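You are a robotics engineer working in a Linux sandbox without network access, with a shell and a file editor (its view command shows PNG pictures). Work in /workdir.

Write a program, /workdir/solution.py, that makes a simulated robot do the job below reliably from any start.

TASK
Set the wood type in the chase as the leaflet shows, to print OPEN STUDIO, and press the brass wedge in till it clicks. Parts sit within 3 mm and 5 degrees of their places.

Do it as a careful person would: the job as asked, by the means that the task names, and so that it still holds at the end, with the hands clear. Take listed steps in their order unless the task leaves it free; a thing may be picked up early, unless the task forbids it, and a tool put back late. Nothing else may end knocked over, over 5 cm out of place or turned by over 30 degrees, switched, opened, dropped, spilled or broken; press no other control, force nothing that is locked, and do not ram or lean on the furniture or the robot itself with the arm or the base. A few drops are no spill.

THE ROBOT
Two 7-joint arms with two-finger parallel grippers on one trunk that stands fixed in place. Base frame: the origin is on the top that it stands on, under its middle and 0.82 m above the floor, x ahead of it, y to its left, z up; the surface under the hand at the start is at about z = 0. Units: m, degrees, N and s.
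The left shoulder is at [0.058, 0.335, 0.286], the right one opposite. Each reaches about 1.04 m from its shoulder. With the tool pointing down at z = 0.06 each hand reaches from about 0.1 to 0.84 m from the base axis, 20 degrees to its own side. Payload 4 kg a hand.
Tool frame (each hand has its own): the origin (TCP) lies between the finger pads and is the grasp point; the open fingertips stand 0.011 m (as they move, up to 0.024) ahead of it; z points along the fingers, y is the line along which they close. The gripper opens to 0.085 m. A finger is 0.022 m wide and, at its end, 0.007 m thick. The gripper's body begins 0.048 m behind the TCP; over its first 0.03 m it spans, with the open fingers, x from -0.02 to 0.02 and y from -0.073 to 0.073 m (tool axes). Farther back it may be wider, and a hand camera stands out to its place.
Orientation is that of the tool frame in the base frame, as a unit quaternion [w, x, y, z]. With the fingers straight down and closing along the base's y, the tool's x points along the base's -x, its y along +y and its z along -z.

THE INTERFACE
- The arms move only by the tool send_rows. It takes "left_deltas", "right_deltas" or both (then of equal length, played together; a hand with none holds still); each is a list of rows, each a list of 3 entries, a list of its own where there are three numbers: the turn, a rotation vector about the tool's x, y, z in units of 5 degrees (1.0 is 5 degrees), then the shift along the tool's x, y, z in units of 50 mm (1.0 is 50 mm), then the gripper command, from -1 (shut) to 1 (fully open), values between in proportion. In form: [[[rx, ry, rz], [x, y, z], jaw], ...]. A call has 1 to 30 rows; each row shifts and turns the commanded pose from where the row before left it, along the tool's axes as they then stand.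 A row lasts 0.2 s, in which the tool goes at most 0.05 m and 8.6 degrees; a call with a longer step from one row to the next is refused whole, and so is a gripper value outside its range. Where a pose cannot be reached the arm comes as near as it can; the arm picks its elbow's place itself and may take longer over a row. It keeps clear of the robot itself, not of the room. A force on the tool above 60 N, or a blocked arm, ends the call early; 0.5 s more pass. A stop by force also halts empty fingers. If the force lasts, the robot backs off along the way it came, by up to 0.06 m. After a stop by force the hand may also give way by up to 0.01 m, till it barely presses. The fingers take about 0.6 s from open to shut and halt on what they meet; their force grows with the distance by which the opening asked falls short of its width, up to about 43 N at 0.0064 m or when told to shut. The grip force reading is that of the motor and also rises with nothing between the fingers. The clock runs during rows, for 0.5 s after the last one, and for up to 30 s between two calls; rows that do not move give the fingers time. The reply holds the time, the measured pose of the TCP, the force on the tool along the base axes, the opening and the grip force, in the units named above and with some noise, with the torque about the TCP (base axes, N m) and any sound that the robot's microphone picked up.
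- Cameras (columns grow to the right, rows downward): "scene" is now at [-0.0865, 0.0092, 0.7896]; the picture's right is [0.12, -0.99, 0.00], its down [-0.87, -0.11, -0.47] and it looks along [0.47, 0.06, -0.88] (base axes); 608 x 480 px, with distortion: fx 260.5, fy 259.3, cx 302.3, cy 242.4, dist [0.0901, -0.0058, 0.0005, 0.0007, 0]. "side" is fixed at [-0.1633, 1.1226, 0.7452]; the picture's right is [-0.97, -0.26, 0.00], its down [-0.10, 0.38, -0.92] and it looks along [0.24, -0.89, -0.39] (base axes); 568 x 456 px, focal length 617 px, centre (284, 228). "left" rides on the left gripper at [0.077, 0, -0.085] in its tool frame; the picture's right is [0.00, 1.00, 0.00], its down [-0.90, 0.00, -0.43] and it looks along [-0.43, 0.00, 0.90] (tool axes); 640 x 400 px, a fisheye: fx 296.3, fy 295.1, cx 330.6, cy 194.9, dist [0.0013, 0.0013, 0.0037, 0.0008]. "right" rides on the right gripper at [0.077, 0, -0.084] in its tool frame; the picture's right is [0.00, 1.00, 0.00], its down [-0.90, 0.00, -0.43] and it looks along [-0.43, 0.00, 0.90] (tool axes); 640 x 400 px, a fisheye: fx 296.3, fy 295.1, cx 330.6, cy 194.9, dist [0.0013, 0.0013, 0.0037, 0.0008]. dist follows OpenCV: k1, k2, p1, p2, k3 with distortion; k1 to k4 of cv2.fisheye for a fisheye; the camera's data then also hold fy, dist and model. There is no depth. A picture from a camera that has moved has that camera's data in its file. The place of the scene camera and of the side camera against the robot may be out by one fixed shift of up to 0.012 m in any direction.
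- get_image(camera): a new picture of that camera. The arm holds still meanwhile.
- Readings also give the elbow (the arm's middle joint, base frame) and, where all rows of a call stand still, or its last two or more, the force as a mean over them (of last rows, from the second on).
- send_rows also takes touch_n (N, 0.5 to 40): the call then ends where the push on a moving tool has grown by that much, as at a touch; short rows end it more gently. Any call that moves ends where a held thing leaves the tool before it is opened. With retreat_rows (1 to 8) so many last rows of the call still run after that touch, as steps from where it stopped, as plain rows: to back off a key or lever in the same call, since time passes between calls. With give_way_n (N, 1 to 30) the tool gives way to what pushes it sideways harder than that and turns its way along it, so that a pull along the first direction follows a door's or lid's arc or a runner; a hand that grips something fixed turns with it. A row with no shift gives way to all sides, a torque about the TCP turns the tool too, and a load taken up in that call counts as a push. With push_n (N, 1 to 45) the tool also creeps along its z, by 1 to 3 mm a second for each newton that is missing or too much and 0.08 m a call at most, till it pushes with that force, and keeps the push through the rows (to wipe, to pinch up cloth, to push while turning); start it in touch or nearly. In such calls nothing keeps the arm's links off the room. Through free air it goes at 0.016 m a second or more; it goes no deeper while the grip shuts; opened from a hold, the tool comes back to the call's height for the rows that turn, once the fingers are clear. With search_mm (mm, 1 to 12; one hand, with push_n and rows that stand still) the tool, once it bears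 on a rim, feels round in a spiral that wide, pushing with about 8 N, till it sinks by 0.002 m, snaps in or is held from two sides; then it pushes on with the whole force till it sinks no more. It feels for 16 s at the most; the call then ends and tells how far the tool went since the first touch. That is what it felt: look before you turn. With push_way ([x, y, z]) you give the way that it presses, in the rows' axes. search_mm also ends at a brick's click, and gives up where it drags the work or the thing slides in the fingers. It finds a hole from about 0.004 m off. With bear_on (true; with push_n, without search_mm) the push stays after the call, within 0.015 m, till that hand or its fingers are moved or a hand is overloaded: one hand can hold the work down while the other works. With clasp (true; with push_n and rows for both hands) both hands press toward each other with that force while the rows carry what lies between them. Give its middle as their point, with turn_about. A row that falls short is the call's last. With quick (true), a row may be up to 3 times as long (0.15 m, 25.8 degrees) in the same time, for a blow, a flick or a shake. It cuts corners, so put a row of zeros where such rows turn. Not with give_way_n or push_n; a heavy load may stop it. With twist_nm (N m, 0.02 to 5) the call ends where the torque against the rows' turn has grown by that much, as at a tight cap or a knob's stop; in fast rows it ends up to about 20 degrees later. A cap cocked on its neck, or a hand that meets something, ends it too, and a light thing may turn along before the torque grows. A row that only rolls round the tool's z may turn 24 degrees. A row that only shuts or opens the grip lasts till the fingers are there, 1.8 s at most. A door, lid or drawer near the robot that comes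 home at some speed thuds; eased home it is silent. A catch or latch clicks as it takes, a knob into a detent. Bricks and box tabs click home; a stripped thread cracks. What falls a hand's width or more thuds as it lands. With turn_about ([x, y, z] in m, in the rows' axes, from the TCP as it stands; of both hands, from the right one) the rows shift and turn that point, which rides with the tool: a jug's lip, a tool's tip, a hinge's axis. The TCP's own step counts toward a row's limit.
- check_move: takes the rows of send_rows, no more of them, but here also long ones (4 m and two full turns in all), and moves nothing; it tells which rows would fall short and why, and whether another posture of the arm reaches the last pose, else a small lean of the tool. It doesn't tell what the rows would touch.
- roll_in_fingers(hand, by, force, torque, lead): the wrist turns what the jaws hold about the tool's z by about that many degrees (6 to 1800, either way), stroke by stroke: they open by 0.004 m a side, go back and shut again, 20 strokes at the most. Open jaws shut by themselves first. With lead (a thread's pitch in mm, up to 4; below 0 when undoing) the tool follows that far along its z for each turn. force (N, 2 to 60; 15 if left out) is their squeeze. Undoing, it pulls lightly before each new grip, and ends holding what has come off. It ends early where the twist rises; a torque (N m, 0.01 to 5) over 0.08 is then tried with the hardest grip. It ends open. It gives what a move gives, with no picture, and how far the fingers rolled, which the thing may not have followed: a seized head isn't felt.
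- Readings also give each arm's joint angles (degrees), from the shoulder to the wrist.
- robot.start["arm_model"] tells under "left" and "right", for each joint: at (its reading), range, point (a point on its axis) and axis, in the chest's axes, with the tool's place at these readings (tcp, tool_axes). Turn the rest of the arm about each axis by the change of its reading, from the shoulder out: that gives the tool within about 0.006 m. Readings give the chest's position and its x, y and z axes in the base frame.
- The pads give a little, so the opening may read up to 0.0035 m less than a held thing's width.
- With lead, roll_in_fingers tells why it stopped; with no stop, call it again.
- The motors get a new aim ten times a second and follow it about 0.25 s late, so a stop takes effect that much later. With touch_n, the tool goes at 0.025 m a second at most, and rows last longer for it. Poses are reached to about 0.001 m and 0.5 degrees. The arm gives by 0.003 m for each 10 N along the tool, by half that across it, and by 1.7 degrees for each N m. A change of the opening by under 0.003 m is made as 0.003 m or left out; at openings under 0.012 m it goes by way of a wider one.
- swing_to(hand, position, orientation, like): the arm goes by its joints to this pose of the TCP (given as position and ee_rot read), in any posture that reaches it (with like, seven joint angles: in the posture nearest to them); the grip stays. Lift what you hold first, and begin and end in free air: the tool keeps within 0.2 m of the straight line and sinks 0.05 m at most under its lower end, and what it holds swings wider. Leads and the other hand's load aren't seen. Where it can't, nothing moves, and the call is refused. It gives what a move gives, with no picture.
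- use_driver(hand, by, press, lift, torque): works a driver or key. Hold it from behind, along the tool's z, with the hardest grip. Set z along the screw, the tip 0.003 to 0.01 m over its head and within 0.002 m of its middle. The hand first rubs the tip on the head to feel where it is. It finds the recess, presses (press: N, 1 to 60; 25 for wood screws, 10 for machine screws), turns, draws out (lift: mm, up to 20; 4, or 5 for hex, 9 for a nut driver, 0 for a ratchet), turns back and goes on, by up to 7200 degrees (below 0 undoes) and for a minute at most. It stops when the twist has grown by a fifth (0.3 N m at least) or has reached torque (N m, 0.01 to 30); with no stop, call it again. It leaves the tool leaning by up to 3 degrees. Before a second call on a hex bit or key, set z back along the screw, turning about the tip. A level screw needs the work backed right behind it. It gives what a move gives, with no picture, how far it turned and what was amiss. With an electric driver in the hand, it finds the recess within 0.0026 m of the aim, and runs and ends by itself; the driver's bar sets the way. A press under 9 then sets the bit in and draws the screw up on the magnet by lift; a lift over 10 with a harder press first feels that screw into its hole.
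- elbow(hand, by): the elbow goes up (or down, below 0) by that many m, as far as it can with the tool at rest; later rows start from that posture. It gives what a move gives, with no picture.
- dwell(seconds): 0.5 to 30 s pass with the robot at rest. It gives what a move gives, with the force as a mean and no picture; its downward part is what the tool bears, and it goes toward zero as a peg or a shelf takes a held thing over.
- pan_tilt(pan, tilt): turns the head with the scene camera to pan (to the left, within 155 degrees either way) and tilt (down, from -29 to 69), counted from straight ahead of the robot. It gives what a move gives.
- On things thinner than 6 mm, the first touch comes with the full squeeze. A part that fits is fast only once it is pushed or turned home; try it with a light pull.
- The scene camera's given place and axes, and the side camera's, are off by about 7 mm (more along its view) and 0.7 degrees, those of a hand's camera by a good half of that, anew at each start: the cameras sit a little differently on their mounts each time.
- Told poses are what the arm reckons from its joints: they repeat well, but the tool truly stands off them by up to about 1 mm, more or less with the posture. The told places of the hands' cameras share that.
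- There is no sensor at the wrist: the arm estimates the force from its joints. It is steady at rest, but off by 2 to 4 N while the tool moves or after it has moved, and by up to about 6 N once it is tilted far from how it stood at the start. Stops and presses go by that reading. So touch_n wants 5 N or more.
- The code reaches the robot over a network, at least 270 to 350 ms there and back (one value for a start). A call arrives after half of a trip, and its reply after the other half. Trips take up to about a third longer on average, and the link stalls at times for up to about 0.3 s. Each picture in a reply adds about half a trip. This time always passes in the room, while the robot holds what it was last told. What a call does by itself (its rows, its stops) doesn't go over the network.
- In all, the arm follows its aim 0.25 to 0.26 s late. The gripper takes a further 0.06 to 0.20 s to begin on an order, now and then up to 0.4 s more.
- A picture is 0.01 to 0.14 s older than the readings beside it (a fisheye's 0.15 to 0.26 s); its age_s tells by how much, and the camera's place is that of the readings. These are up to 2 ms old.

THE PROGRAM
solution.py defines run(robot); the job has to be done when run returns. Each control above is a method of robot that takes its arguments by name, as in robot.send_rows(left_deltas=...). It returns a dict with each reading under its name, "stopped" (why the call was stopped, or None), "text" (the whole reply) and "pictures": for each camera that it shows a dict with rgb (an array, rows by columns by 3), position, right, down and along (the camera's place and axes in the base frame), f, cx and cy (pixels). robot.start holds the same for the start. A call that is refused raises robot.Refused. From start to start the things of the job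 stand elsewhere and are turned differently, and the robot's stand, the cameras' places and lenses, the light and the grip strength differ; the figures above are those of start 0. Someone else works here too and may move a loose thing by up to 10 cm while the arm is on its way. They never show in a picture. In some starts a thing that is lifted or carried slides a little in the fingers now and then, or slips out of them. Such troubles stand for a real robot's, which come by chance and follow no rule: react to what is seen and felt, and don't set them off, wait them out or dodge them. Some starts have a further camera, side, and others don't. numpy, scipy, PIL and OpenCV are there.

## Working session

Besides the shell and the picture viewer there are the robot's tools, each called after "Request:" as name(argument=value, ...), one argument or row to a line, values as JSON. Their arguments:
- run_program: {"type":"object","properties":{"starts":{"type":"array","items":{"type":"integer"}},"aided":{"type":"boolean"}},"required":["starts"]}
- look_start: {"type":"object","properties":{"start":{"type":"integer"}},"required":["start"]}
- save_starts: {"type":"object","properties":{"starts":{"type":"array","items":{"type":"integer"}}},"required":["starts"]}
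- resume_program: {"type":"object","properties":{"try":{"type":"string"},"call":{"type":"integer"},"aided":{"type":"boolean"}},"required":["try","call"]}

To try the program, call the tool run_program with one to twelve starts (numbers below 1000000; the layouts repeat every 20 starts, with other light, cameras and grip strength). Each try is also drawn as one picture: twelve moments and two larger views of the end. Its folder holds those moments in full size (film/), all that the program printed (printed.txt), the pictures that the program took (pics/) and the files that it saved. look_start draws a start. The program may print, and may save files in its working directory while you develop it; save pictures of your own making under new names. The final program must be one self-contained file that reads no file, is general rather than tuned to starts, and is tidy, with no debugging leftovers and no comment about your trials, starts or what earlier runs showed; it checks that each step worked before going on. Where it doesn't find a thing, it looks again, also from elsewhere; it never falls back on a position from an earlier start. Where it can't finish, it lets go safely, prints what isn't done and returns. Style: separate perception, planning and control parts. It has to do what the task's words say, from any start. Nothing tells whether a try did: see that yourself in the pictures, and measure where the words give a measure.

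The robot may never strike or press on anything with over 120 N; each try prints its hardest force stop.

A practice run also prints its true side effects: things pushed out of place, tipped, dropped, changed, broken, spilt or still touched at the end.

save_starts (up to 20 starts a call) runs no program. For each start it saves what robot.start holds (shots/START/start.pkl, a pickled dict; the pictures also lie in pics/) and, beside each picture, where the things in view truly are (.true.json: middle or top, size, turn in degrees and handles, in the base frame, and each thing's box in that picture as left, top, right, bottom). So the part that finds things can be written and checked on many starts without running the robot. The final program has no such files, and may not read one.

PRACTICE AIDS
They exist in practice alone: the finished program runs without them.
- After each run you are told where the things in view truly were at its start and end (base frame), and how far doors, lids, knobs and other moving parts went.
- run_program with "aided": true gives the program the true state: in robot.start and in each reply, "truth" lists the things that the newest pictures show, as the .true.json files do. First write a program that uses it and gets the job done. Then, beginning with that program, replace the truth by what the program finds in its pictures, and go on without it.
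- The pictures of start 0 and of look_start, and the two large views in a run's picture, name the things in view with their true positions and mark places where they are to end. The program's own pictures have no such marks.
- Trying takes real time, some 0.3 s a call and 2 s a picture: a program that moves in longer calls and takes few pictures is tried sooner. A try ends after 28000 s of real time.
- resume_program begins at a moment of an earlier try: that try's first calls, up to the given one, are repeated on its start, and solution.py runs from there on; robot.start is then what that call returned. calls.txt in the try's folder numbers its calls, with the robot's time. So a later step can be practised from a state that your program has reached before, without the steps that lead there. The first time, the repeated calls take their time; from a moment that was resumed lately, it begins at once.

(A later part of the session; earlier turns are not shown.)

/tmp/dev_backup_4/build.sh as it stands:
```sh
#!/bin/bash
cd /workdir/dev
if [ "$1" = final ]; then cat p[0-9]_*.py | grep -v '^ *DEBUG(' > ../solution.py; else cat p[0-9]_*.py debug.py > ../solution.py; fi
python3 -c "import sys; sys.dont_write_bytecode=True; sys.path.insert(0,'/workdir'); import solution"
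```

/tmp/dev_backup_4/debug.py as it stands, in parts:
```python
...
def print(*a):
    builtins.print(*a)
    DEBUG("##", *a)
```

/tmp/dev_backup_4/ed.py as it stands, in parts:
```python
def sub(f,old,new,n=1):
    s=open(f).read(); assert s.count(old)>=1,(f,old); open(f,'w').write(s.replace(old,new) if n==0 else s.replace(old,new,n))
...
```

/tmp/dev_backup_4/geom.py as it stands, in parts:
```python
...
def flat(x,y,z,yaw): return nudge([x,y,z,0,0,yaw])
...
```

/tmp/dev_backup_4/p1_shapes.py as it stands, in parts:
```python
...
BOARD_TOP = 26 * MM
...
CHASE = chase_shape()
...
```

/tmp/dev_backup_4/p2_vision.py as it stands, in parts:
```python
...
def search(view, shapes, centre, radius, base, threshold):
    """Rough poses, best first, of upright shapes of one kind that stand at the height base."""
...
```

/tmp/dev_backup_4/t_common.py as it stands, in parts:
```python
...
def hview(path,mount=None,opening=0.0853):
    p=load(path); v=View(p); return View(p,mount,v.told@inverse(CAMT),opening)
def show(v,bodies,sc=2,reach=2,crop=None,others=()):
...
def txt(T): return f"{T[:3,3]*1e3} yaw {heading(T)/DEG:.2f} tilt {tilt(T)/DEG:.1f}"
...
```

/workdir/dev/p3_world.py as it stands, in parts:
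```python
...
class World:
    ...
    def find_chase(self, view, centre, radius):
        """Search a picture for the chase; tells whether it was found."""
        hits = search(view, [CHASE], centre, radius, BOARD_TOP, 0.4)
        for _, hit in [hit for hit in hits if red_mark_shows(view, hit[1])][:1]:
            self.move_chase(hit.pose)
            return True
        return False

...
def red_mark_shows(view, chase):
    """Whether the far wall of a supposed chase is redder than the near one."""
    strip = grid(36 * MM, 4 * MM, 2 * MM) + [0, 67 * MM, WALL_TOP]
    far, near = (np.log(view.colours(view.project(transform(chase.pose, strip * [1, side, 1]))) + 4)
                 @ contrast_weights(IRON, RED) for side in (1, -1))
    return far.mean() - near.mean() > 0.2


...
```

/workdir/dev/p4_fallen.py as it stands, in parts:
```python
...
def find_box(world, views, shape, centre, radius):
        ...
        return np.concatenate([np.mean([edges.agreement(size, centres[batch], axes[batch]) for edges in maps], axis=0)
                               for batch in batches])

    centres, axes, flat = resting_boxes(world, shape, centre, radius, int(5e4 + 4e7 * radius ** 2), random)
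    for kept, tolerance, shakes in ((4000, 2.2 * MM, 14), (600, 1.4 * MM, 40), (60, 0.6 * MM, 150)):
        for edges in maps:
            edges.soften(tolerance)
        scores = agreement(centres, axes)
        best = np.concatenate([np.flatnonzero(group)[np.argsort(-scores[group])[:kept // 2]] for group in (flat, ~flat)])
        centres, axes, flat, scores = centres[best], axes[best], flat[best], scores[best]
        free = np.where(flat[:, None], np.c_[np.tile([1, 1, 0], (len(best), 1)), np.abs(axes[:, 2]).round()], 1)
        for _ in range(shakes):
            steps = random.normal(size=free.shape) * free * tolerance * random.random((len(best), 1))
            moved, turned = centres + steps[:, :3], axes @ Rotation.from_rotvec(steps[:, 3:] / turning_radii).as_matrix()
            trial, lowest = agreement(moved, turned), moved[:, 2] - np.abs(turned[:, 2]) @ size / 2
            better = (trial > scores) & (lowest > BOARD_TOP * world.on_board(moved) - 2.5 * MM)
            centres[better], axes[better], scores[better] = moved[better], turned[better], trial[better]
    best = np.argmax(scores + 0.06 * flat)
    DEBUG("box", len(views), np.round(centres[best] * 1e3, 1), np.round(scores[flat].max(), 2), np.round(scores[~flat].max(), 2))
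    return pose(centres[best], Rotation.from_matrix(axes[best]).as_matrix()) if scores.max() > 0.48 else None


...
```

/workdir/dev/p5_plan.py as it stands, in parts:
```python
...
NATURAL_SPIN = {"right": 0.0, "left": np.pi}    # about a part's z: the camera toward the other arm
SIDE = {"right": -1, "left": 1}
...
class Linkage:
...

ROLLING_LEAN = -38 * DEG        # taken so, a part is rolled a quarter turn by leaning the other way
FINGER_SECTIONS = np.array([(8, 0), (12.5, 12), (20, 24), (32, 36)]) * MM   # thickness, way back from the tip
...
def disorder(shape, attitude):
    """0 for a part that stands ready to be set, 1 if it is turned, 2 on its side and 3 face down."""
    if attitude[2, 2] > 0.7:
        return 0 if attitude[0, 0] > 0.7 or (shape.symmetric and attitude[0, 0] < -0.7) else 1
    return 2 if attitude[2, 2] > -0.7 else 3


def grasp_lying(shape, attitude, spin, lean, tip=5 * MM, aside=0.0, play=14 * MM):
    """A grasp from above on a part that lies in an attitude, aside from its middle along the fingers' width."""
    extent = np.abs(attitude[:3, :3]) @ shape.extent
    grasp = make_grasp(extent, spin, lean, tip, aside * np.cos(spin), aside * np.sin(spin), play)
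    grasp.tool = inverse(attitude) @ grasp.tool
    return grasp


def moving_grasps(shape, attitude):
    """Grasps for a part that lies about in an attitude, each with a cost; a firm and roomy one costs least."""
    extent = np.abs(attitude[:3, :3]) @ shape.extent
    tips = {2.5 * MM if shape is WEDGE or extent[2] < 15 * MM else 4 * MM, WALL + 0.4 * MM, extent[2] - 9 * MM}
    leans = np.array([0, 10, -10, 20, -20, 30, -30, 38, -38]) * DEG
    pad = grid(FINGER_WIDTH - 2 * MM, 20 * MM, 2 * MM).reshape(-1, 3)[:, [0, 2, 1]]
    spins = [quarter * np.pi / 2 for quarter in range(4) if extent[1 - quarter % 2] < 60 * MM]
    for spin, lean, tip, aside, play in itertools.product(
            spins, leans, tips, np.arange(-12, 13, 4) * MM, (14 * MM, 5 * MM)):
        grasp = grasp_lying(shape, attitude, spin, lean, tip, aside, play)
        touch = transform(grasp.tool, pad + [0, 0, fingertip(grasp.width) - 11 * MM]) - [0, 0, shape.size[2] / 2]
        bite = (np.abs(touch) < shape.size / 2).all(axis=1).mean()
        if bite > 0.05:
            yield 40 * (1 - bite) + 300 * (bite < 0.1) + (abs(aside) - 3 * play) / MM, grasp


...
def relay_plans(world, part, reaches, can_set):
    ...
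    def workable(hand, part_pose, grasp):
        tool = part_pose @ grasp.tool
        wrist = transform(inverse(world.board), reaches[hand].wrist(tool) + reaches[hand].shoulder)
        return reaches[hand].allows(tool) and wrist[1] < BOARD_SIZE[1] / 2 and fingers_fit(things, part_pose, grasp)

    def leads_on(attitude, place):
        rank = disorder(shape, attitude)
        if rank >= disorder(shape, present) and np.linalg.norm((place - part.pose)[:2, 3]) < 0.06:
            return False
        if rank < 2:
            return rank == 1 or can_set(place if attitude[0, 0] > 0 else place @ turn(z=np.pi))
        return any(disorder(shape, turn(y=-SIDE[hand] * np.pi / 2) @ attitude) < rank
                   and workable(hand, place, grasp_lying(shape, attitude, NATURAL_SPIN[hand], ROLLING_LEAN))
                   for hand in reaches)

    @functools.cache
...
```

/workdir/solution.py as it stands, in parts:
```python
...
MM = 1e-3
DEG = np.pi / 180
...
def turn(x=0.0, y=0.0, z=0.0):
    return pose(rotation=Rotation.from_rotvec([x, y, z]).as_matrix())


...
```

```bash
cd /workdir/runs/028_start33; ls pics | grep png | tr '\n' ' '; cat ../../dev/t_common.py; cat ../../dev/p2_vision.py
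```

```text
811_right.png 812_left.png 821_scene.png 831_left.png 835_left.png 840_left.png 843_left.png 856_right.png 859_right.png 862_right.png 871_scene.png 876_right.png 879_right.png 882_right.png 888_scene.png 891_right.png 894_right.png 897_right.png 903_scene.png import sys,glob,pickle,time,json,os
sys.path.insert(0,'/workdir/dev')
for f in sorted(glob.glob('/workdir/dev/p[0-9]_*.py')): exec(compile(open(f).read(),f,'exec'))
from cam import load
np.set_printoptions(precision=2,suppress=True,linewidth=170)
CAMT=pose((0.077,0,-0.0845),np.array([[0,-0.9026,-0.4305],[1,0,0],[0,-0.4305,0.9026]]))
def hview(path,mount=None,opening=0.0853):
    p=load(path); v=View(p); return View(p,mount,v.told@inverse(CAMT),opening)
def show(v,bodies,sc=2,reach=2,crop=None,others=()):
    im=cv2.resize((255*(v.rgb/255)**0.75).astype('uint8'),None,fx=sc,fy=sc,interpolation=cv2.INTER_CUBIC)
    for b in bodies:
        e=match_edges(v,b,[o for o in list(bodies)+list(others) if o is not b],reach)
        if not len(e.points): continue
        r=e.misfit(b.pose)
        for q,k in zip((v.project(transform(b.pose,e.points))+.5)*sc-.5,r):
            cv2.circle(im,tuple(np.round(q*16).astype(int)),12,(0,255,0) if abs(k)<.8 else (0,80,255),-1,shift=4)
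    if crop is not None: im=im[crop[1]*sc:crop[3]*sc,crop[0]*sc:crop[2]*sc]
    return im[:,:,::-1]
def wire(v,b,im,sc):
    im=np.ascontiguousarray(im)
    for q in (v.project(transform(b.pose,b.shape.points))+.5)*sc-.5: cv2.circle(im,tuple(np.round(q*16).astype(int)),8,(255,255,0),-1,shift=4)
    return im
def txt(T): return f"{T[:3,3]*1e3} yaw {heading(T)/DEG:.2f} tilt {tilt(T)/DEG:.1f}"
DEBUG=lambda *a:None
def pic_at(run,t):
    d=glob.glob(f'/workdir/runs/{run}*')[0]
    times=[float(l.split()[1]) for l in open(d+'/calls.txt') if 'get_image' in l]
    pics=[p for p in sorted(glob.glob(d+'/pics/*.png')) if not os.path.basename(p).startswith('000')]
    return pics[next((i for i,x in enumerate(times) if x>=t),-1)]
def run_mount(run,hand):
    import re
    d=glob.glob(f'/workdir/runs/{run}*')[0]
    m=[l for l in open(d+'/debug.txt') if l.startswith('mount '+hand)][-1]
    return nudge(np.array(json.loads(re.search(r'\[.*?\]',m).group(0)))/[1e3,1e3,1e3,57.3,57.3,57.3])
def rview(run,t,opening=0.085):
    p=pic_at(run,t); return hview(p,run_mount(run,'left' if 'left' in p else 'right'),opening)
# ======================================================================================
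# Perception: pictures, edge matching and template search
# ======================================================================================

@dataclass(eq=False)
class Body:
    """A shape at a pose; a fallen one doesn't stand upright on the board or on the chase's bed."""
    shape: Shape
    pose: np.ndarray
    fallen: bool = False

    @property
    def middle(self):
        return transform(self.pose, self.shape.middle)

    def corners(self, margin=0.0):
        return transform(self.pose, CORNERS * (self.shape.extent + 2 * margin) + self.shape.middle)

    def outline(self, margin=0.0):
        return hull(self.corners(margin))


def cast(origin, rays, bodies):
    """The depth and the material that each ray meets first."""
    depth, material = np.full(len(rays), np.inf), np.full(len(rays), BOARD)
    for body in bodies:
        toward = body.middle - origin
        near = np.flatnonzero(toward @ toward - (rays @ toward) ** 2 < body.shape.radius ** 2)
        if len(near) == 0:
            continue
        start, local = transform(inverse(body.pose), origin), rays[near] @ body.pose[:3, :3]
        for solid in body.shape.solids:
            entry = solid.depth(start, local)
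            first = entry < depth[near]
            depth[near[first]], material[near[first]] = entry[first], solid.material
    return depth, material


def contrast_weights(inner, outer):
    """Weights of the log colours that tell one material from another, hue before brightness."""
    change = LOG_COLOUR[outer] - LOG_COLOUR[inner]
    weights = change - 0.7 * change.mean(axis=-1, keepdims=True)
    for material, hue in HUES.items():
        weights = np.where((np.equal(inner, material) | np.equal(outer, material))[..., None], hue, weights)
    scale = (weights * change).sum(axis=-1, keepdims=True)
    return weights * scale / np.maximum(scale ** 2, 1e-4)


class View:
    """One picture with its camera model and whatever of the robot hides a part of it."""

    def __init__(self, picture, mount=None, tool=None, opening=None):
        self.lens = picture
        self.rgb = np.asarray(picture["rgb"], np.float32)
        axes = np.stack([picture["right"], picture["down"], picture["along"]], axis=1)
        self.told = pose(picture["position"], Rotation.from_matrix(axes).as_matrix())
        self.pose = self.told if mount is None else self.told @ mount
        self.tool = tool
        self.screens = [] if tool is None else [Body(gripper_shape(opening), tool)]

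    @property
    def eye(self):
        return self.pose[:3, 3]

    def project(self, points, camera=None):
        camera, lens = self.pose if camera is None else camera, self.lens
        x, y, z = np.moveaxis((points - camera[:3, 3]) @ camera[:3, :3], -1, 0)
        if lens.get("model") == "fisheye":
            radius = np.hypot(x, y) + 1e-12
            angle = np.arctan2(radius, z)
            scale = angle * np.polyval([*lens["dist"][::-1], 1], angle ** 2) / radius
            x, y = x * scale, y * scale
        else:
            k1, k2, p1, p2, k3 = lens.get("dist", np.zeros(5))
            x, y = x / np.maximum(z, 1e-3), y / np.maximum(z, 1e-3)
            r2 = np.minimum(x * x + y * y, 4)
            scale = np.polyval([k3, k2, k1, 1], r2)
            x, y = (x * scale + 2 * p1 * x * y + p2 * (r2 + 2 * x * x),
                    y * scale + 2 * p2 * x * y + p1 * (r2 + 2 * y * y))
        return np.stack([lens["cx"] + lens["f"] * x, lens["cy"] + lens.get("fy", lens["f"]) * y], -1)

    def covers(self, pixels, margin=4):
        rows, columns = self.rgb.shape[:2]
        inside = ((pixels >= margin) & (pixels < [columns - margin, rows - margin])).all(axis=-1)
        if self.lens.get("model") == "fisheye":
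            off_axis = np.linalg.norm(pixels - [self.lens["cx"], self.lens["cy"]], axis=-1)
            inside &= off_axis < 1.05 * self.lens["f"]
        return inside

    def colours(self, pixels):
        """The colours at an array of rows by columns of picture positions."""
        pixels = pixels.astype(np.float32)
        return cv2.remap(self.rgb, pixels[..., 0], pixels[..., 1], cv2.INTER_LINEAR,
                         borderMode=cv2.BORDER_REPLICATE)

    def sees(self, points):
        """Which points lie in the picture, clear of the fingers."""
        rays = unit(points - self.eye)
        return self.covers(self.project(points)) & np.isinf(cast(self.eye, rays, self.screens)[0])

    def shows(self, body):
        return self.sees(transform(body.pose, body.shape.points)).mean() > 0.6


@dataclass
class Edges:
    """Edge points of a body (in its frame) and where a picture shows them, across the edge."""
    view: View
    points: np.ndarray
    pixels: np.ndarray
    normals: np.ndarray
    expected: int

    def misfit(self, body_pose, camera=None):
        shown = self.view.project(transform(body_pose, self.points), camera)
        return ((shown - self.pixels) * self.normals).sum(axis=1)


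def match_edges(view, body, others, reach):
    """Find, within reach pixels, the body's edges at which two materials should meet."""
    local = body.shape.points
    points, tangents = transform(body.pose, local), body.shape.tangents @ body.pose[:3, :3].T
    rays, distance = unit(points - view.eye), np.linalg.norm(points - view.eye, axis=1)
    across = unit(np.cross(rays, tangents))
    pixels = view.project(points)
    bodies = [body, *others, *view.screens]

    def meets(chosen, offset):
        return cast(view.eye, unit(rays[chosen] + across[chosen] * offset / view.lens["f"]), bodies)

    chosen = np.flatnonzero(view.covers(pixels))
    (depth_in, inner), (depth_out, outer) = meets(chosen, -0.1), meets(chosen, 0.1)
    usable = ((inner != outer) & (np.minimum(inner, outer) > HIDDEN)
              & ~(np.isin(inner, (WOOD, BOARD)) & np.isin(outer, (WOOD, BOARD)))
              & (np.abs(np.minimum(depth_in, depth_out) - distance[chosen]) < 0.7 * MM))
    chosen, inner, outer = chosen[usable], inner[usable], outer[usable]
    clean = (meets(chosen, -1.8)[1] == inner) & (meets(chosen, 1.8)[1] == outer)
    chosen, weights = chosen[clean], contrast_weights(inner[clean], outer[clean])
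    if len(chosen) == 0:
        return Edges(view, np.zeros((0, 3)), np.zeros((0, 2)), np.zeros((0, 2)), 0)

    points, pixels = points[chosen], pixels[chosen]
    along = unit(view.project(points + tangents[chosen] * MM) - pixels)
    normals = along @ [[0, 1], [-1, 0]]
    normals *= np.sign(((view.project(points + across[chosen] * MM) - pixels) * normals).sum(axis=1))[:, None]
    steps = np.arange(-reach - 3, reach + 3.1, 0.5)
    line = pixels[:, None] + steps[:, None] * normals[:, None]
    offset, found = locate_step(sum(view.colours(line + side * along[:, None]) for side in (-1, 0, 1)) / 3 + 4,
                                steps, weights, reach)
    return Edges(view, local[chosen][found], (pixels + normals * offset[:, None])[found],
                 normals[found], len(chosen))


def locate_step(profiles, steps, weights, reach):
    """Where each colour profile changes in the way that its weights ask for, and whether it does.

    A picture's hue is softer than its brightness, so the weights only pick the edge; its place
    is then taken from the change of colour that is really there.
    """
    rows = np.arange(len(profiles))
    change, steps = profiles[:, 4:] - profiles[:, :-4], steps[2:-2]
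    response = (change / profiles.mean(axis=1, keepdims=True) * weights[:, None]).sum(axis=2)
    rough = np.argmax(np.where(np.abs(steps) <= reach, response * np.exp(-0.4 * (steps / reach) ** 2), -1), axis=1)
    jump = change[rows, rough - 2] + change[rows, rough + 2]
    sharp = (change * jump[:, None]).sum(axis=2)
    peak = np.argmax(np.where(np.abs(steps - steps[rough, None]) <= 1.5, sharp, -np.inf), axis=1)
    before, top, after = (sharp[rows, peak + side] for side in (-1, 0, 1))
    fraction = np.clip(0.25 * (before - after) / np.minimum(before - 2 * top + after, -1e-6), -0.5, 0.5)
    return steps[peak] + fraction, response[rows, rough] > 0.12


def robust_solve(misfit, values, spread, scale):
    """Gauss-Newton steps on misfit (pixels), outliers weighted down, values held to 0 +- spread."""
    for _ in range(4):
        errors = misfit(values)
        slopes = np.stack([misfit(values + step) - errors for step in np.eye(len(values)) * 1e-5], 1) / 1e-5
        weighted = slopes.T / (1 + (errors / scale) ** 2) ** 2 / (4 * scale) ** 2
        values = values - np.linalg.solve(weighted @ slopes + np.diag(spread ** -2.0),
                                          weighted @ errors + values / spread ** 2)
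    return values


def freedom(x, y, z, roll, pitch, yaw):
    """How far a pose may be off in its own axes, given in mm and degrees."""
    return np.maximum([x * MM, y * MM, z * MM, roll * DEG, pitch * DEG, yaw * DEG], 1e-6)


STANDING = freedom(8, 8, 0.4, 0, 0, 12)


def fit_body(views, body, others, spread=STANDING, reach=8):
    """Fit a body to pictures; gives the fitted body and the share of its edges that agree."""
    values = np.zeros(6)
    for window in [size for size in (16, 8, 4) if size <= reach] + [2, 2]:
        fitted = Body(body.shape, body.pose @ nudge(values))
        matches = [match_edges(view, fitted, others, window) for view in views]
        if sum(len(edges.points) for edges in matches) < 20:
            return body, 0.0

        def misfit(trial):
            return np.concatenate([edges.misfit(body.pose @ nudge(trial)) for edges in matches])

        values = robust_solve(misfit, values, spread, window / 2.5)
    tolerance = max(0.8, 0.45 * MM * views[0].lens["f"] / np.linalg.norm(body.middle - views[0].eye))
    support = (np.abs(misfit(values)) < tolerance).sum() / sum(edges.expected for edges in matches)
    return Body(body.shape, body.pose @ nudge(values)), support


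def fit_mount(views, chase, others):
    """How a hand camera sits on its mount, from pictures of the chase taken from several sides."""
    values = np.zeros(12)
    spread = np.r_[freedom(5, 5, 5, 0.6, 0.6, 0.6), freedom(15, 15, 0.3, 0.1, 0.1, 5)]
    for window in (16, 8, 4, 2, 2):
        fitted = Body(CHASE, chase.pose @ nudge(values[6:]))
        for view in views:
            view.pose = view.told @ nudge(values[:6])
        matches = [match_edges(view, fitted, others, window) for view in views]

        def misfit(trial):
            mount, place = nudge(trial[:6]), chase.pose @ nudge(trial[6:])
            return np.concatenate([edges.misfit(place, edges.view.told @ mount) for edges in matches])

        values = robust_solve(misfit, values, spread, window / 2.5)
    support = (np.abs(misfit(values)) < 1.0).sum() / max(sum(edges.expected for edges in matches), 1)
    return nudge(values[:6]), Body(CHASE, chase.pose @ nudge(values[6:])), support


def grid(width, depth, cell):
    """Points of a flat grid about the origin, rows along y and columns along x."""
    x, y = ((np.arange(count) - (count - 1) / 2) * cell for count in
            (2 * round(width / cell / 2) + 1, 2 * round(depth / cell / 2) + 1))
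    return np.stack([*np.meshgrid(x, y), np.zeros((len(y), len(x)))], axis=-1)


def key_contrast(view, shape, points):
    """How much more the picture looks like the shape's key material than its ground, at points."""
    weights = contrast_weights(shape.ground, shape.key)
    return (np.log(view.colours(view.project(points)) + 4) @ weights).astype(np.float32)


def likeness(view, body):
    """How well the picture of a block's top agrees with the letter that it should bear, up to 1."""
    cell = 0.5 * MM
    points = transform(body.pose, grid(*body.shape.size[:2], cell) + [0, 0, body.shape.height - MM])
    flat = points.reshape(-1, 3)
    material = cast(view.eye, unit(flat - view.eye), [body, *view.screens])[1].reshape(points.shape[:2])
    blur = np.linalg.norm(body.middle - view.eye) / view.lens["f"] / cell
    expected = cv2.GaussianBlur((material == INK).astype(np.float32), (0, 0), blur)
    usable = np.isin(material, (INK, WOOD)) & view.covers(view.project(points))
    usable = cv2.erode(usable.astype(np.uint8), np.ones((3, 3))) > 0
    if usable.mean() < 0.4:
        return 0.0
    return np.corrcoef(expected[usable], key_contrast(view, body.shape, points)[usable])[0, 1]


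def template(shape, cell):
    """The key material of a shape as seen from straight above; round a letter it is half dark."""
    border = {IRON: 0, INK: 6 * MM}.get(shape.key, 16 * MM)
    points = grid(shape.size[0] + border, shape.size[1] + border, cell / 3)
    above = np.array([0, 0, 10.0])
    material = cast(above, unit(points.reshape(-1, 3) - above), [Body(shape, np.eye(4))])[1]
    mask = (material == shape.key) + 0.7 * ((material == BOARD) & (shape.key == INK))
    mask = cv2.GaussianBlur(mask.reshape(points.shape[:2]).astype(np.float32), (0, 0), 2.0)
    return mask[(len(mask) // 2) % 3::3, (mask.shape[1] // 2) % 3::3]


def search(view, shapes, centre, radius, base, threshold):
    """Rough poses, best first, of upright shapes of one kind that stand at the height base."""
    kind = shapes[0]
    cell = 3 * MM if kind is CHASE else 1.5 * MM if kind.key == INK else 2 * MM
    height = base + (kind.height / 2 if kind.key in (BROWN, BRASS) else kind.height - MM)
    side = 2 * (radius + kind.radius + 10 * MM)
    points = grid(side, side, cell) + [centre[0], centre[1], height]
    picture = key_contrast(view, kind, points)
    clear = view.sees(points.reshape(-1, 3)).reshape(picture.shape)
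    if not clear.any():
        return []
    picture[~clear] = np.median(picture[clear])
    middle = len(picture) // 2
    templates = [template(shape, cell) for shape in shapes]
    hits = []
    for yaw in np.arange(0, 360, 10 if kind.radius < 40 * MM else 4):
        spin = cv2.getRotationMatrix2D((middle, middle), float(yaw), 1)
        turned = cv2.warpAffine(picture, spin, picture.shape, borderMode=cv2.BORDER_REPLICATE)
        for shape, pattern in zip(shapes, templates):
            if shape.symmetric and yaw >= 180:
                continue
            score = cv2.matchTemplate(turned, pattern, cv2.TM_CCOEFF_NORMED)
            peaks = (score > threshold) & (score == cv2.dilate(score, np.ones((9, 9))))
            for row, column in zip(*np.nonzero(peaks)):
                window = turned[row:row + pattern.shape[0], column:column + pattern.shape[1]]
                x, y = (np.array([column, row]) - (np.array(score.shape[::-1]) - 1) / 2) * cell
                if np.hypot(x, y) < radius and window.std() > 0.3 * pattern.std():
                    place = shift(centre[0], centre[1], base) @ turn(z=yaw * DEG) @ shift(x, y)
                    hits.append((score[row, column], Body(shape, place)))
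    return sorted(hits, key=lambda hit: -hit[0])
```

```bash
cd /workdir/dev; cat > t32.py <<'E'
from t_common import *
v=hview('/workdir/runs/028_start33/pics/856_right.png')
hits=search(v,[CHASE],(0.305,0.027),0.12,BOARD_TOP,0.2)
for s,h in hits[:5]: print(round(float(s),2),txt(h.pose),red_mark_shows(v,h))
cv2.imwrite('/workdir/pics/v.png',show(v,[],sc=2))
E
python3 t32.py
```

```text
0.41 [308.   27.1  26. ] yaw 92.00 tilt 0.0 False
0.4 [308.   26.9  26. ] yaw 88.00 tilt 0.0 False
0.4 [308.   27.1  26. ] yaw -88.00 tilt 0.0 True
0.39 [308.   26.9  26. ] yaw -92.00 tilt 0.0 True
0.33 [304.65 123.05  26.  ] yaw 92.00 tilt 0.0 False
```

View /workdir/pics/v.png

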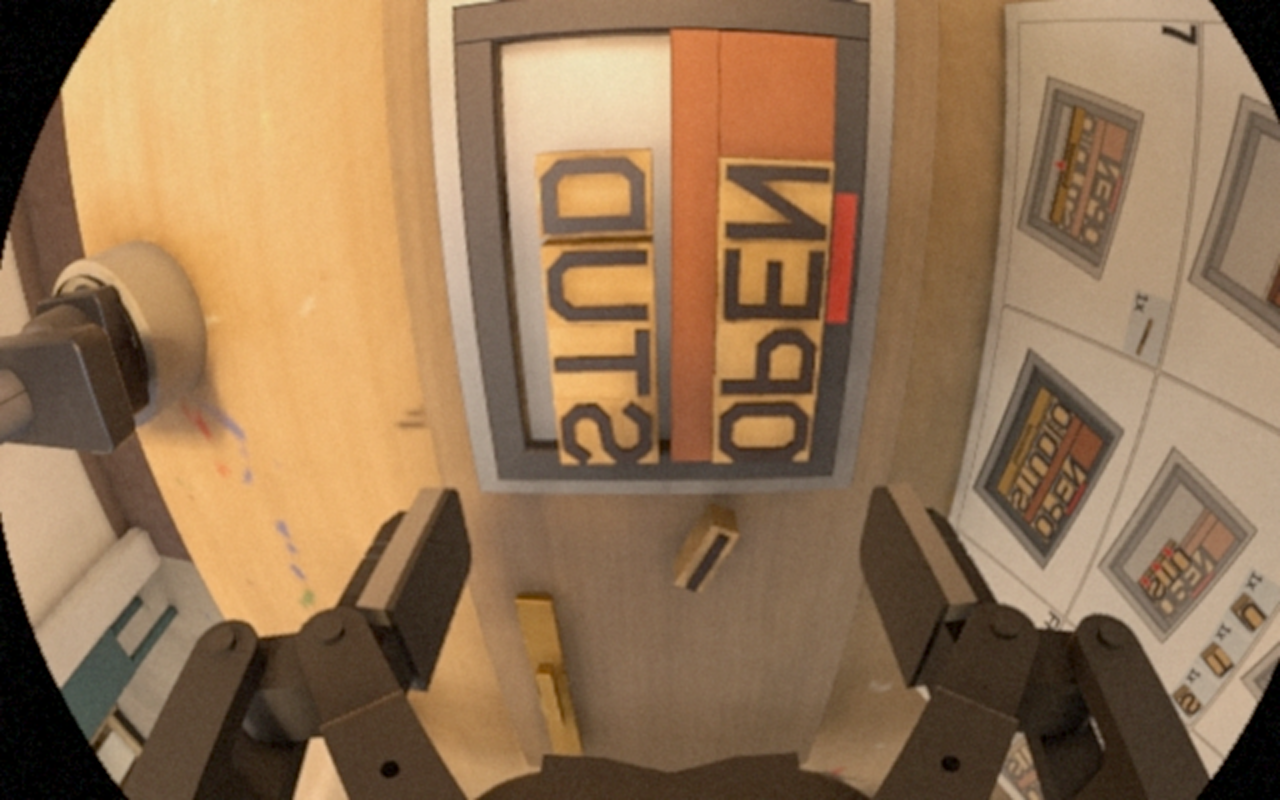

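```bash
cd /workdir/dev; cat p1_shapes.py; awk 'length>120 && !/DEBUG\(/ {print FILENAME": "FNR": "length}' p[0-9]_*.py
```

```text
# ======================================================================================
# The things of the job: solid models, and the layout that the leaflet shows
# ======================================================================================

HIDDEN, BOARD, WOOD, INK, IRON, STEEL, RED, BROWN, BRASS = range(9)
LOG_COLOUR = np.log([[100, 100, 100], [150, 95, 55], [175, 113, 48], [65, 47, 39], [80, 61, 51],
                     [185, 139, 98], [215, 45, 25], [160, 68, 28], [195, 122, 32]])
HUES = {BRASS: [-0.3, 1.2, -0.75], BROWN: [1, -1, 0]}       # these stand out by their hue alone

BOARD_SIZE = np.array([780, 220]) * MM       # the chase starts in its middle
BOARD_TOP = 26 * MM
BED = 4 * MM                    # the bed of the chase and the top of its walls, over its foot
WALL_TOP = 15 * MM
INSIDE = np.array([166, 118]) * MM
FINGER_WIDTH = 22 * MM

TAB = (60, 8, 22.5)             # length, width and top of the wedge's handle, in mm
STROKE = 5.5
GLYPHS = {  # middle lines of the strokes in mm, mirrored as they are seen on the blocks
    "O": [[(5.6, 15.2), (10.2, 10.4), (10.2, -10.4), (5.6, -15.2), (-5.6, -15.2),
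           (-10.2, -10.4), (-10.2, 10.4), (-5.6, 15.2), (5.6, 15.2)]],
    "P": [[(10.2, -18), (10.2, 15.2), (-5.6, 15.2), (-10.2, 10.4), (-10.2, 2.7), (-5.6, -2.3),
           (10.2, -2.3)]],
    "E": [[(-12.9, 15.2), (10.2, 15.2), (10.2, -15.2), (-12.9, -15.2)], [(-8.9, 0), (10.2, 0)]],
    "N": [[(-10.2, 18), (-10.2, -18)], [(10.2, 18), (10.2, -18)], [(-10.2, -16), (10.2, 16)]],
    "S": [[(-12, 8.4), (-5.6, 15.2), (5.6, 15.2), (10.2, 10.4), (10.2, 4.6), (5.7, 0.8),
           (-5.7, -0.8), (-10.2, -4.6), (-10.2, -10.4), (-5.6, -15.2), (5.6, -15.2), (12, -8.4)]],
    "T": [[(-12.9, 15.2), (12.9, 15.2)], [(0, 15.2), (0, -18)]],
    "U": [[(-10.2, 18), (-10.2, -10.4), (-5.6, -15.2), (5.6, -15.2), (10.2, -10.4), (10.2, 18)]],
    "D": [[(10.2, 15.2), (10.2, -15.2), (-5.6, -15.2), (-10.2, -10.4), (-10.2, 10.4),
           (-5.6, 15.2), (10.2, 15.2)]],
    "I": [[(0, 18), (0, -18)]],
    "L": [[(10.2, 18), (10.2, -15.2), (-12.9, -15.2)]],
    "R": [[(10.2, -18), (10.2, 15.2), (-5.6, 15.2), (-10.2, 10.4), (-10.2, 4.2), (-5.6, -0.8),
           (10.2, -0.8)], [(-0.9, -0.8), (-11.1, -17.5)]],
}


class Solid:
    """A convex solid of one material, lofted through outlines given as (corners, height) in mm."""

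    def __init__(self, material, *outlines):
        self.material = material
        rings = [np.c_[corners, np.full(len(corners), height)] * MM for corners, height in outlines]
        self.corners = np.concatenate(rings)
        self.planes = np.unique(np.round(ConvexHull(self.corners).equations, 7), axis=0)
        self.edges = [edge for ring in rings for edge in zip(ring, np.roll(ring, -1, axis=0))]
        self.edges += [edge for low, high in zip(rings, rings[1:]) for edge in zip(low, high)]

    def depth(self, origin, rays):
        """How far each ray runs till it enters the solid; infinity where it misses."""
        slope = rays @ self.planes[:, :3].T
        gap = -(self.planes[:, :3] @ origin + self.planes[:, 3])
        cut = gap / np.where(np.abs(slope) < 1e-12, 1e-12, slope)
        enter = np.where(slope <= -1e-12, cut, 0).max(axis=1)
        leave = np.where(slope > -1e-12, cut, np.inf).min(axis=1)
        return np.where(enter < leave, enter, np.inf)


def prism(material, corners, low, high):
    return Solid(material, (corners, low), (corners, high))


class Shape:
    """A thing made of solids, with points along its edges for matching it to pictures.

    key is the material that marks it out against the material ground; size is that of its
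    body without any relief, and symmetric tells that a half turn leaves it the same.
    """

    def __init__(self, name, solids, size, key, ground, symmetric=False, spacing=1.5):
        self.name, self.solids, self.key, self.ground = name, solids, key, ground
        self.size, self.symmetric = np.array(size) * MM, symmetric
        corners = np.concatenate([solid.corners for solid in solids])
        self.height = corners[:, 2].max()
        self.extent = np.r_[self.size[:2], self.height]
        self.middle = (corners.min(axis=0) + corners.max(axis=0)) / 2
        self.radius = np.linalg.norm(corners - self.middle, axis=1).max()
        points, tangents = [], []
        for start, end in (edge for solid in solids for edge in solid.edges):
            count = int(np.linalg.norm(end - start) / (spacing * MM)) - 1
            for share in np.arange(1, count + 1) / (count + 1) if count > 0 else ():
                points.append(start + share * (end - start))
                tangents.append(unit(end - start))
        self.points, self.tangents = np.array(points), np.array(tangents)


def stroke_outlines(line):
    """The four corners of each straight piece of a stroke, mitred where pieces meet."""
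    line = np.array(line, float)
    normals = unit(np.diff(line, axis=0)) @ [[0, 1], [-1, 0]]
    closed = np.allclose(line[0], line[-1])
    before = np.vstack([normals[-1 if closed else 0], normals])
    after = np.vstack([normals, normals[0 if closed else -1]])
    mitre = (before + after) / (1 + (before * after).sum(axis=1, keepdims=True)) * STROKE / 2
    left, right = line + mitre, line - mitre
    return [np.array([left[i], left[i + 1], right[i + 1], right[i]]) for i in range(len(normals))]


def letter_shape(letter):
    width = 14 if letter == "I" else 30
    solids = [prism(WOOD, rectangle(width, 40), 0, 20)]
    solids += [prism(INK, corners, 20, 23) for line in GLYPHS[letter]
               for corners in stroke_outlines(line)]
    return Shape(letter, solids, (width, 40, 20), INK, WOOD, symmetric=letter in "OISN")


def chase_shape():
    solids = [prism(STEEL, rectangle(226, 178), 0, 4), prism(RED, rectangle(50, 8, 0, 67), 14.5, 15.1)]
    for width, depth, x, y in ((198, 16, 0, 67), (198, 16, 0, -67), (16, 150, 91, 0), (16, 150, -91, 0)):
        foot = rectangle(width, depth, x, y)
        solids.append(Solid(IRON, (foot, 4), (foot, 13.5), (rectangle(width - 3, depth - 3, x, y), 15)))
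    return Shape("chase", solids, (226, 178, 15), IRON, STEEL, spacing=3)


def spacing_shape(name, width, depth):
    body = rectangle(width, depth)
    solids = [Solid(BROWN, (rectangle(width - 2, depth - 2), 0), (body, 1.5), (body, 19))]
    return Shape(name, solids, (width, depth, 19), BROWN, BOARD, symmetric=True)


def wedge_shape():
    body = rectangle(164, 20)
    solids = [Solid(BRASS, (rectangle(160, 15), 0), (body, 6), (body, 12.5)),
              prism(BRASS, rectangle(*TAB[:2]), 12.5, TAB[2])]
    return Shape("wedge", solids, (164, 20, 12.5), BRASS, BOARD, symmetric=True, spacing=2)


def gripper_shape(opening):
    """The fingers and their links in the tool frame, a little oversize: what they hide."""
    half, tip = opening / MM / 2, fingertip(opening) / MM
    solids = [prism(HIDDEN, rectangle(42, 156), -130, tip - 62)]
    for side in (-1, 1):
        for width, thickness, back in ((24, 9, -1), (28, 18, 17), (42, 50, 36)):
            corners = rectangle(width, thickness, 0, side * (half - 1 + thickness / 2))
            solids.append(prism(HIDDEN, corners, tip - 62, tip - back))
    return Shape("gripper", solids, (42, 156, 0), HIDDEN, HIDDEN, spacing=1000)


def fingertip(opening):
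    """How far the fingertips stand ahead of the tool's origin; they swing on links."""
    link = 57.15 * MM
    return 24.4 * MM - link + np.sqrt(link ** 2 - (opening / 2 - 6 * MM) ** 2)


LETTERS = [letter_shape(letter) for letter in GLYPHS]
CHASE = chase_shape()
SPACER = spacing_shape("spacer", 44, 40)
STRIP = spacing_shape("strip", 165, 16)
WEDGE = wedge_shape()
SHAPES = {shape.name: shape for shape in LETTERS + [SPACER, STRIP, WEDGE]}
KINDS = (LETTERS, [SPACER], [STRIP], [WEDGE])       # shapes that are searched for together

# The leaflet's lines, from the red mark toward the robot; each is set from right to left.
LINES = (("O", "P", "E", "N", "spacer"), ("strip",), ("S", "T", "U", "D", "I", "O"), ("wedge",))


p4_fallen.py: 114: 121
p4_fallen.py: 119: 121
```

```bash
cd /workdir/dev; python3 - <<'E'
from ed import *
sub('p3_world.py','centre, radius, BOARD_TOP, 0.4)','centre, radius, BOARD_TOP, 0.35)')
sub('p4_fallen.py','''        best = np.concatenate([np.flatnonzero(group)[np.argsort(-scores[group])[:kept // 2]] for group in (flat, ~flat)])
''','''        order = np.argsort(-scores)
        best = np.r_[order[flat[order]][:kept // 2], order[~flat[order]][:kept // 2]]
''')
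sub('p4_fallen.py','''            moved, turned = centres + steps[:, :3], axes @ Rotation.from_rotvec(steps[:, 3:] / turning_radii).as_matrix()
''','''            moved = centres + steps[:, :3]
            turned = axes @ Rotation.from_rotvec(steps[:, 3:] / turning_radii).as_matrix()
''')
sub('p5_plan.py','''ROLLING_LEAN = -38 * DEG  ''','''WIDEST_GRASP = 60 * MM
ROLLING_LEAN = -38 * DEG  ''')
sub('p5_plan.py','if extent[1 - quarter % 2] < 60 * MM]','if extent[1 - quarter % 2] < WIDEST_GRASP]')
sub('p5_plan.py','''        return any(disorder(shape, turn(y=-SIDE[hand] * np.pi / 2) @ attitude) < rank
                   and workable(hand, place, grasp_lying(shape, attitude, NATURAL_SPIN[hand], ROLLING_LEAN))
                   for hand in reaches)
''','''        return np.abs(attitude[1, :3]) @ shape.extent < WIDEST_GRASP and any(
            disorder(shape, turn(y=-SIDE[hand] * np.pi / 2) @ attitude) < rank
            and workable(hand, place, grasp_lying(shape, attitude, NATURAL_SPIN[hand], ROLLING_LEAN))
            for hand in reaches)
''')
E
./build.sh; python3 -m pyflakes ../solution.py 2>&1 | head; cp -r /workdir/dev /tmp/dev_backup_5
```

```text
python3.13: No module named pyflakes
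```

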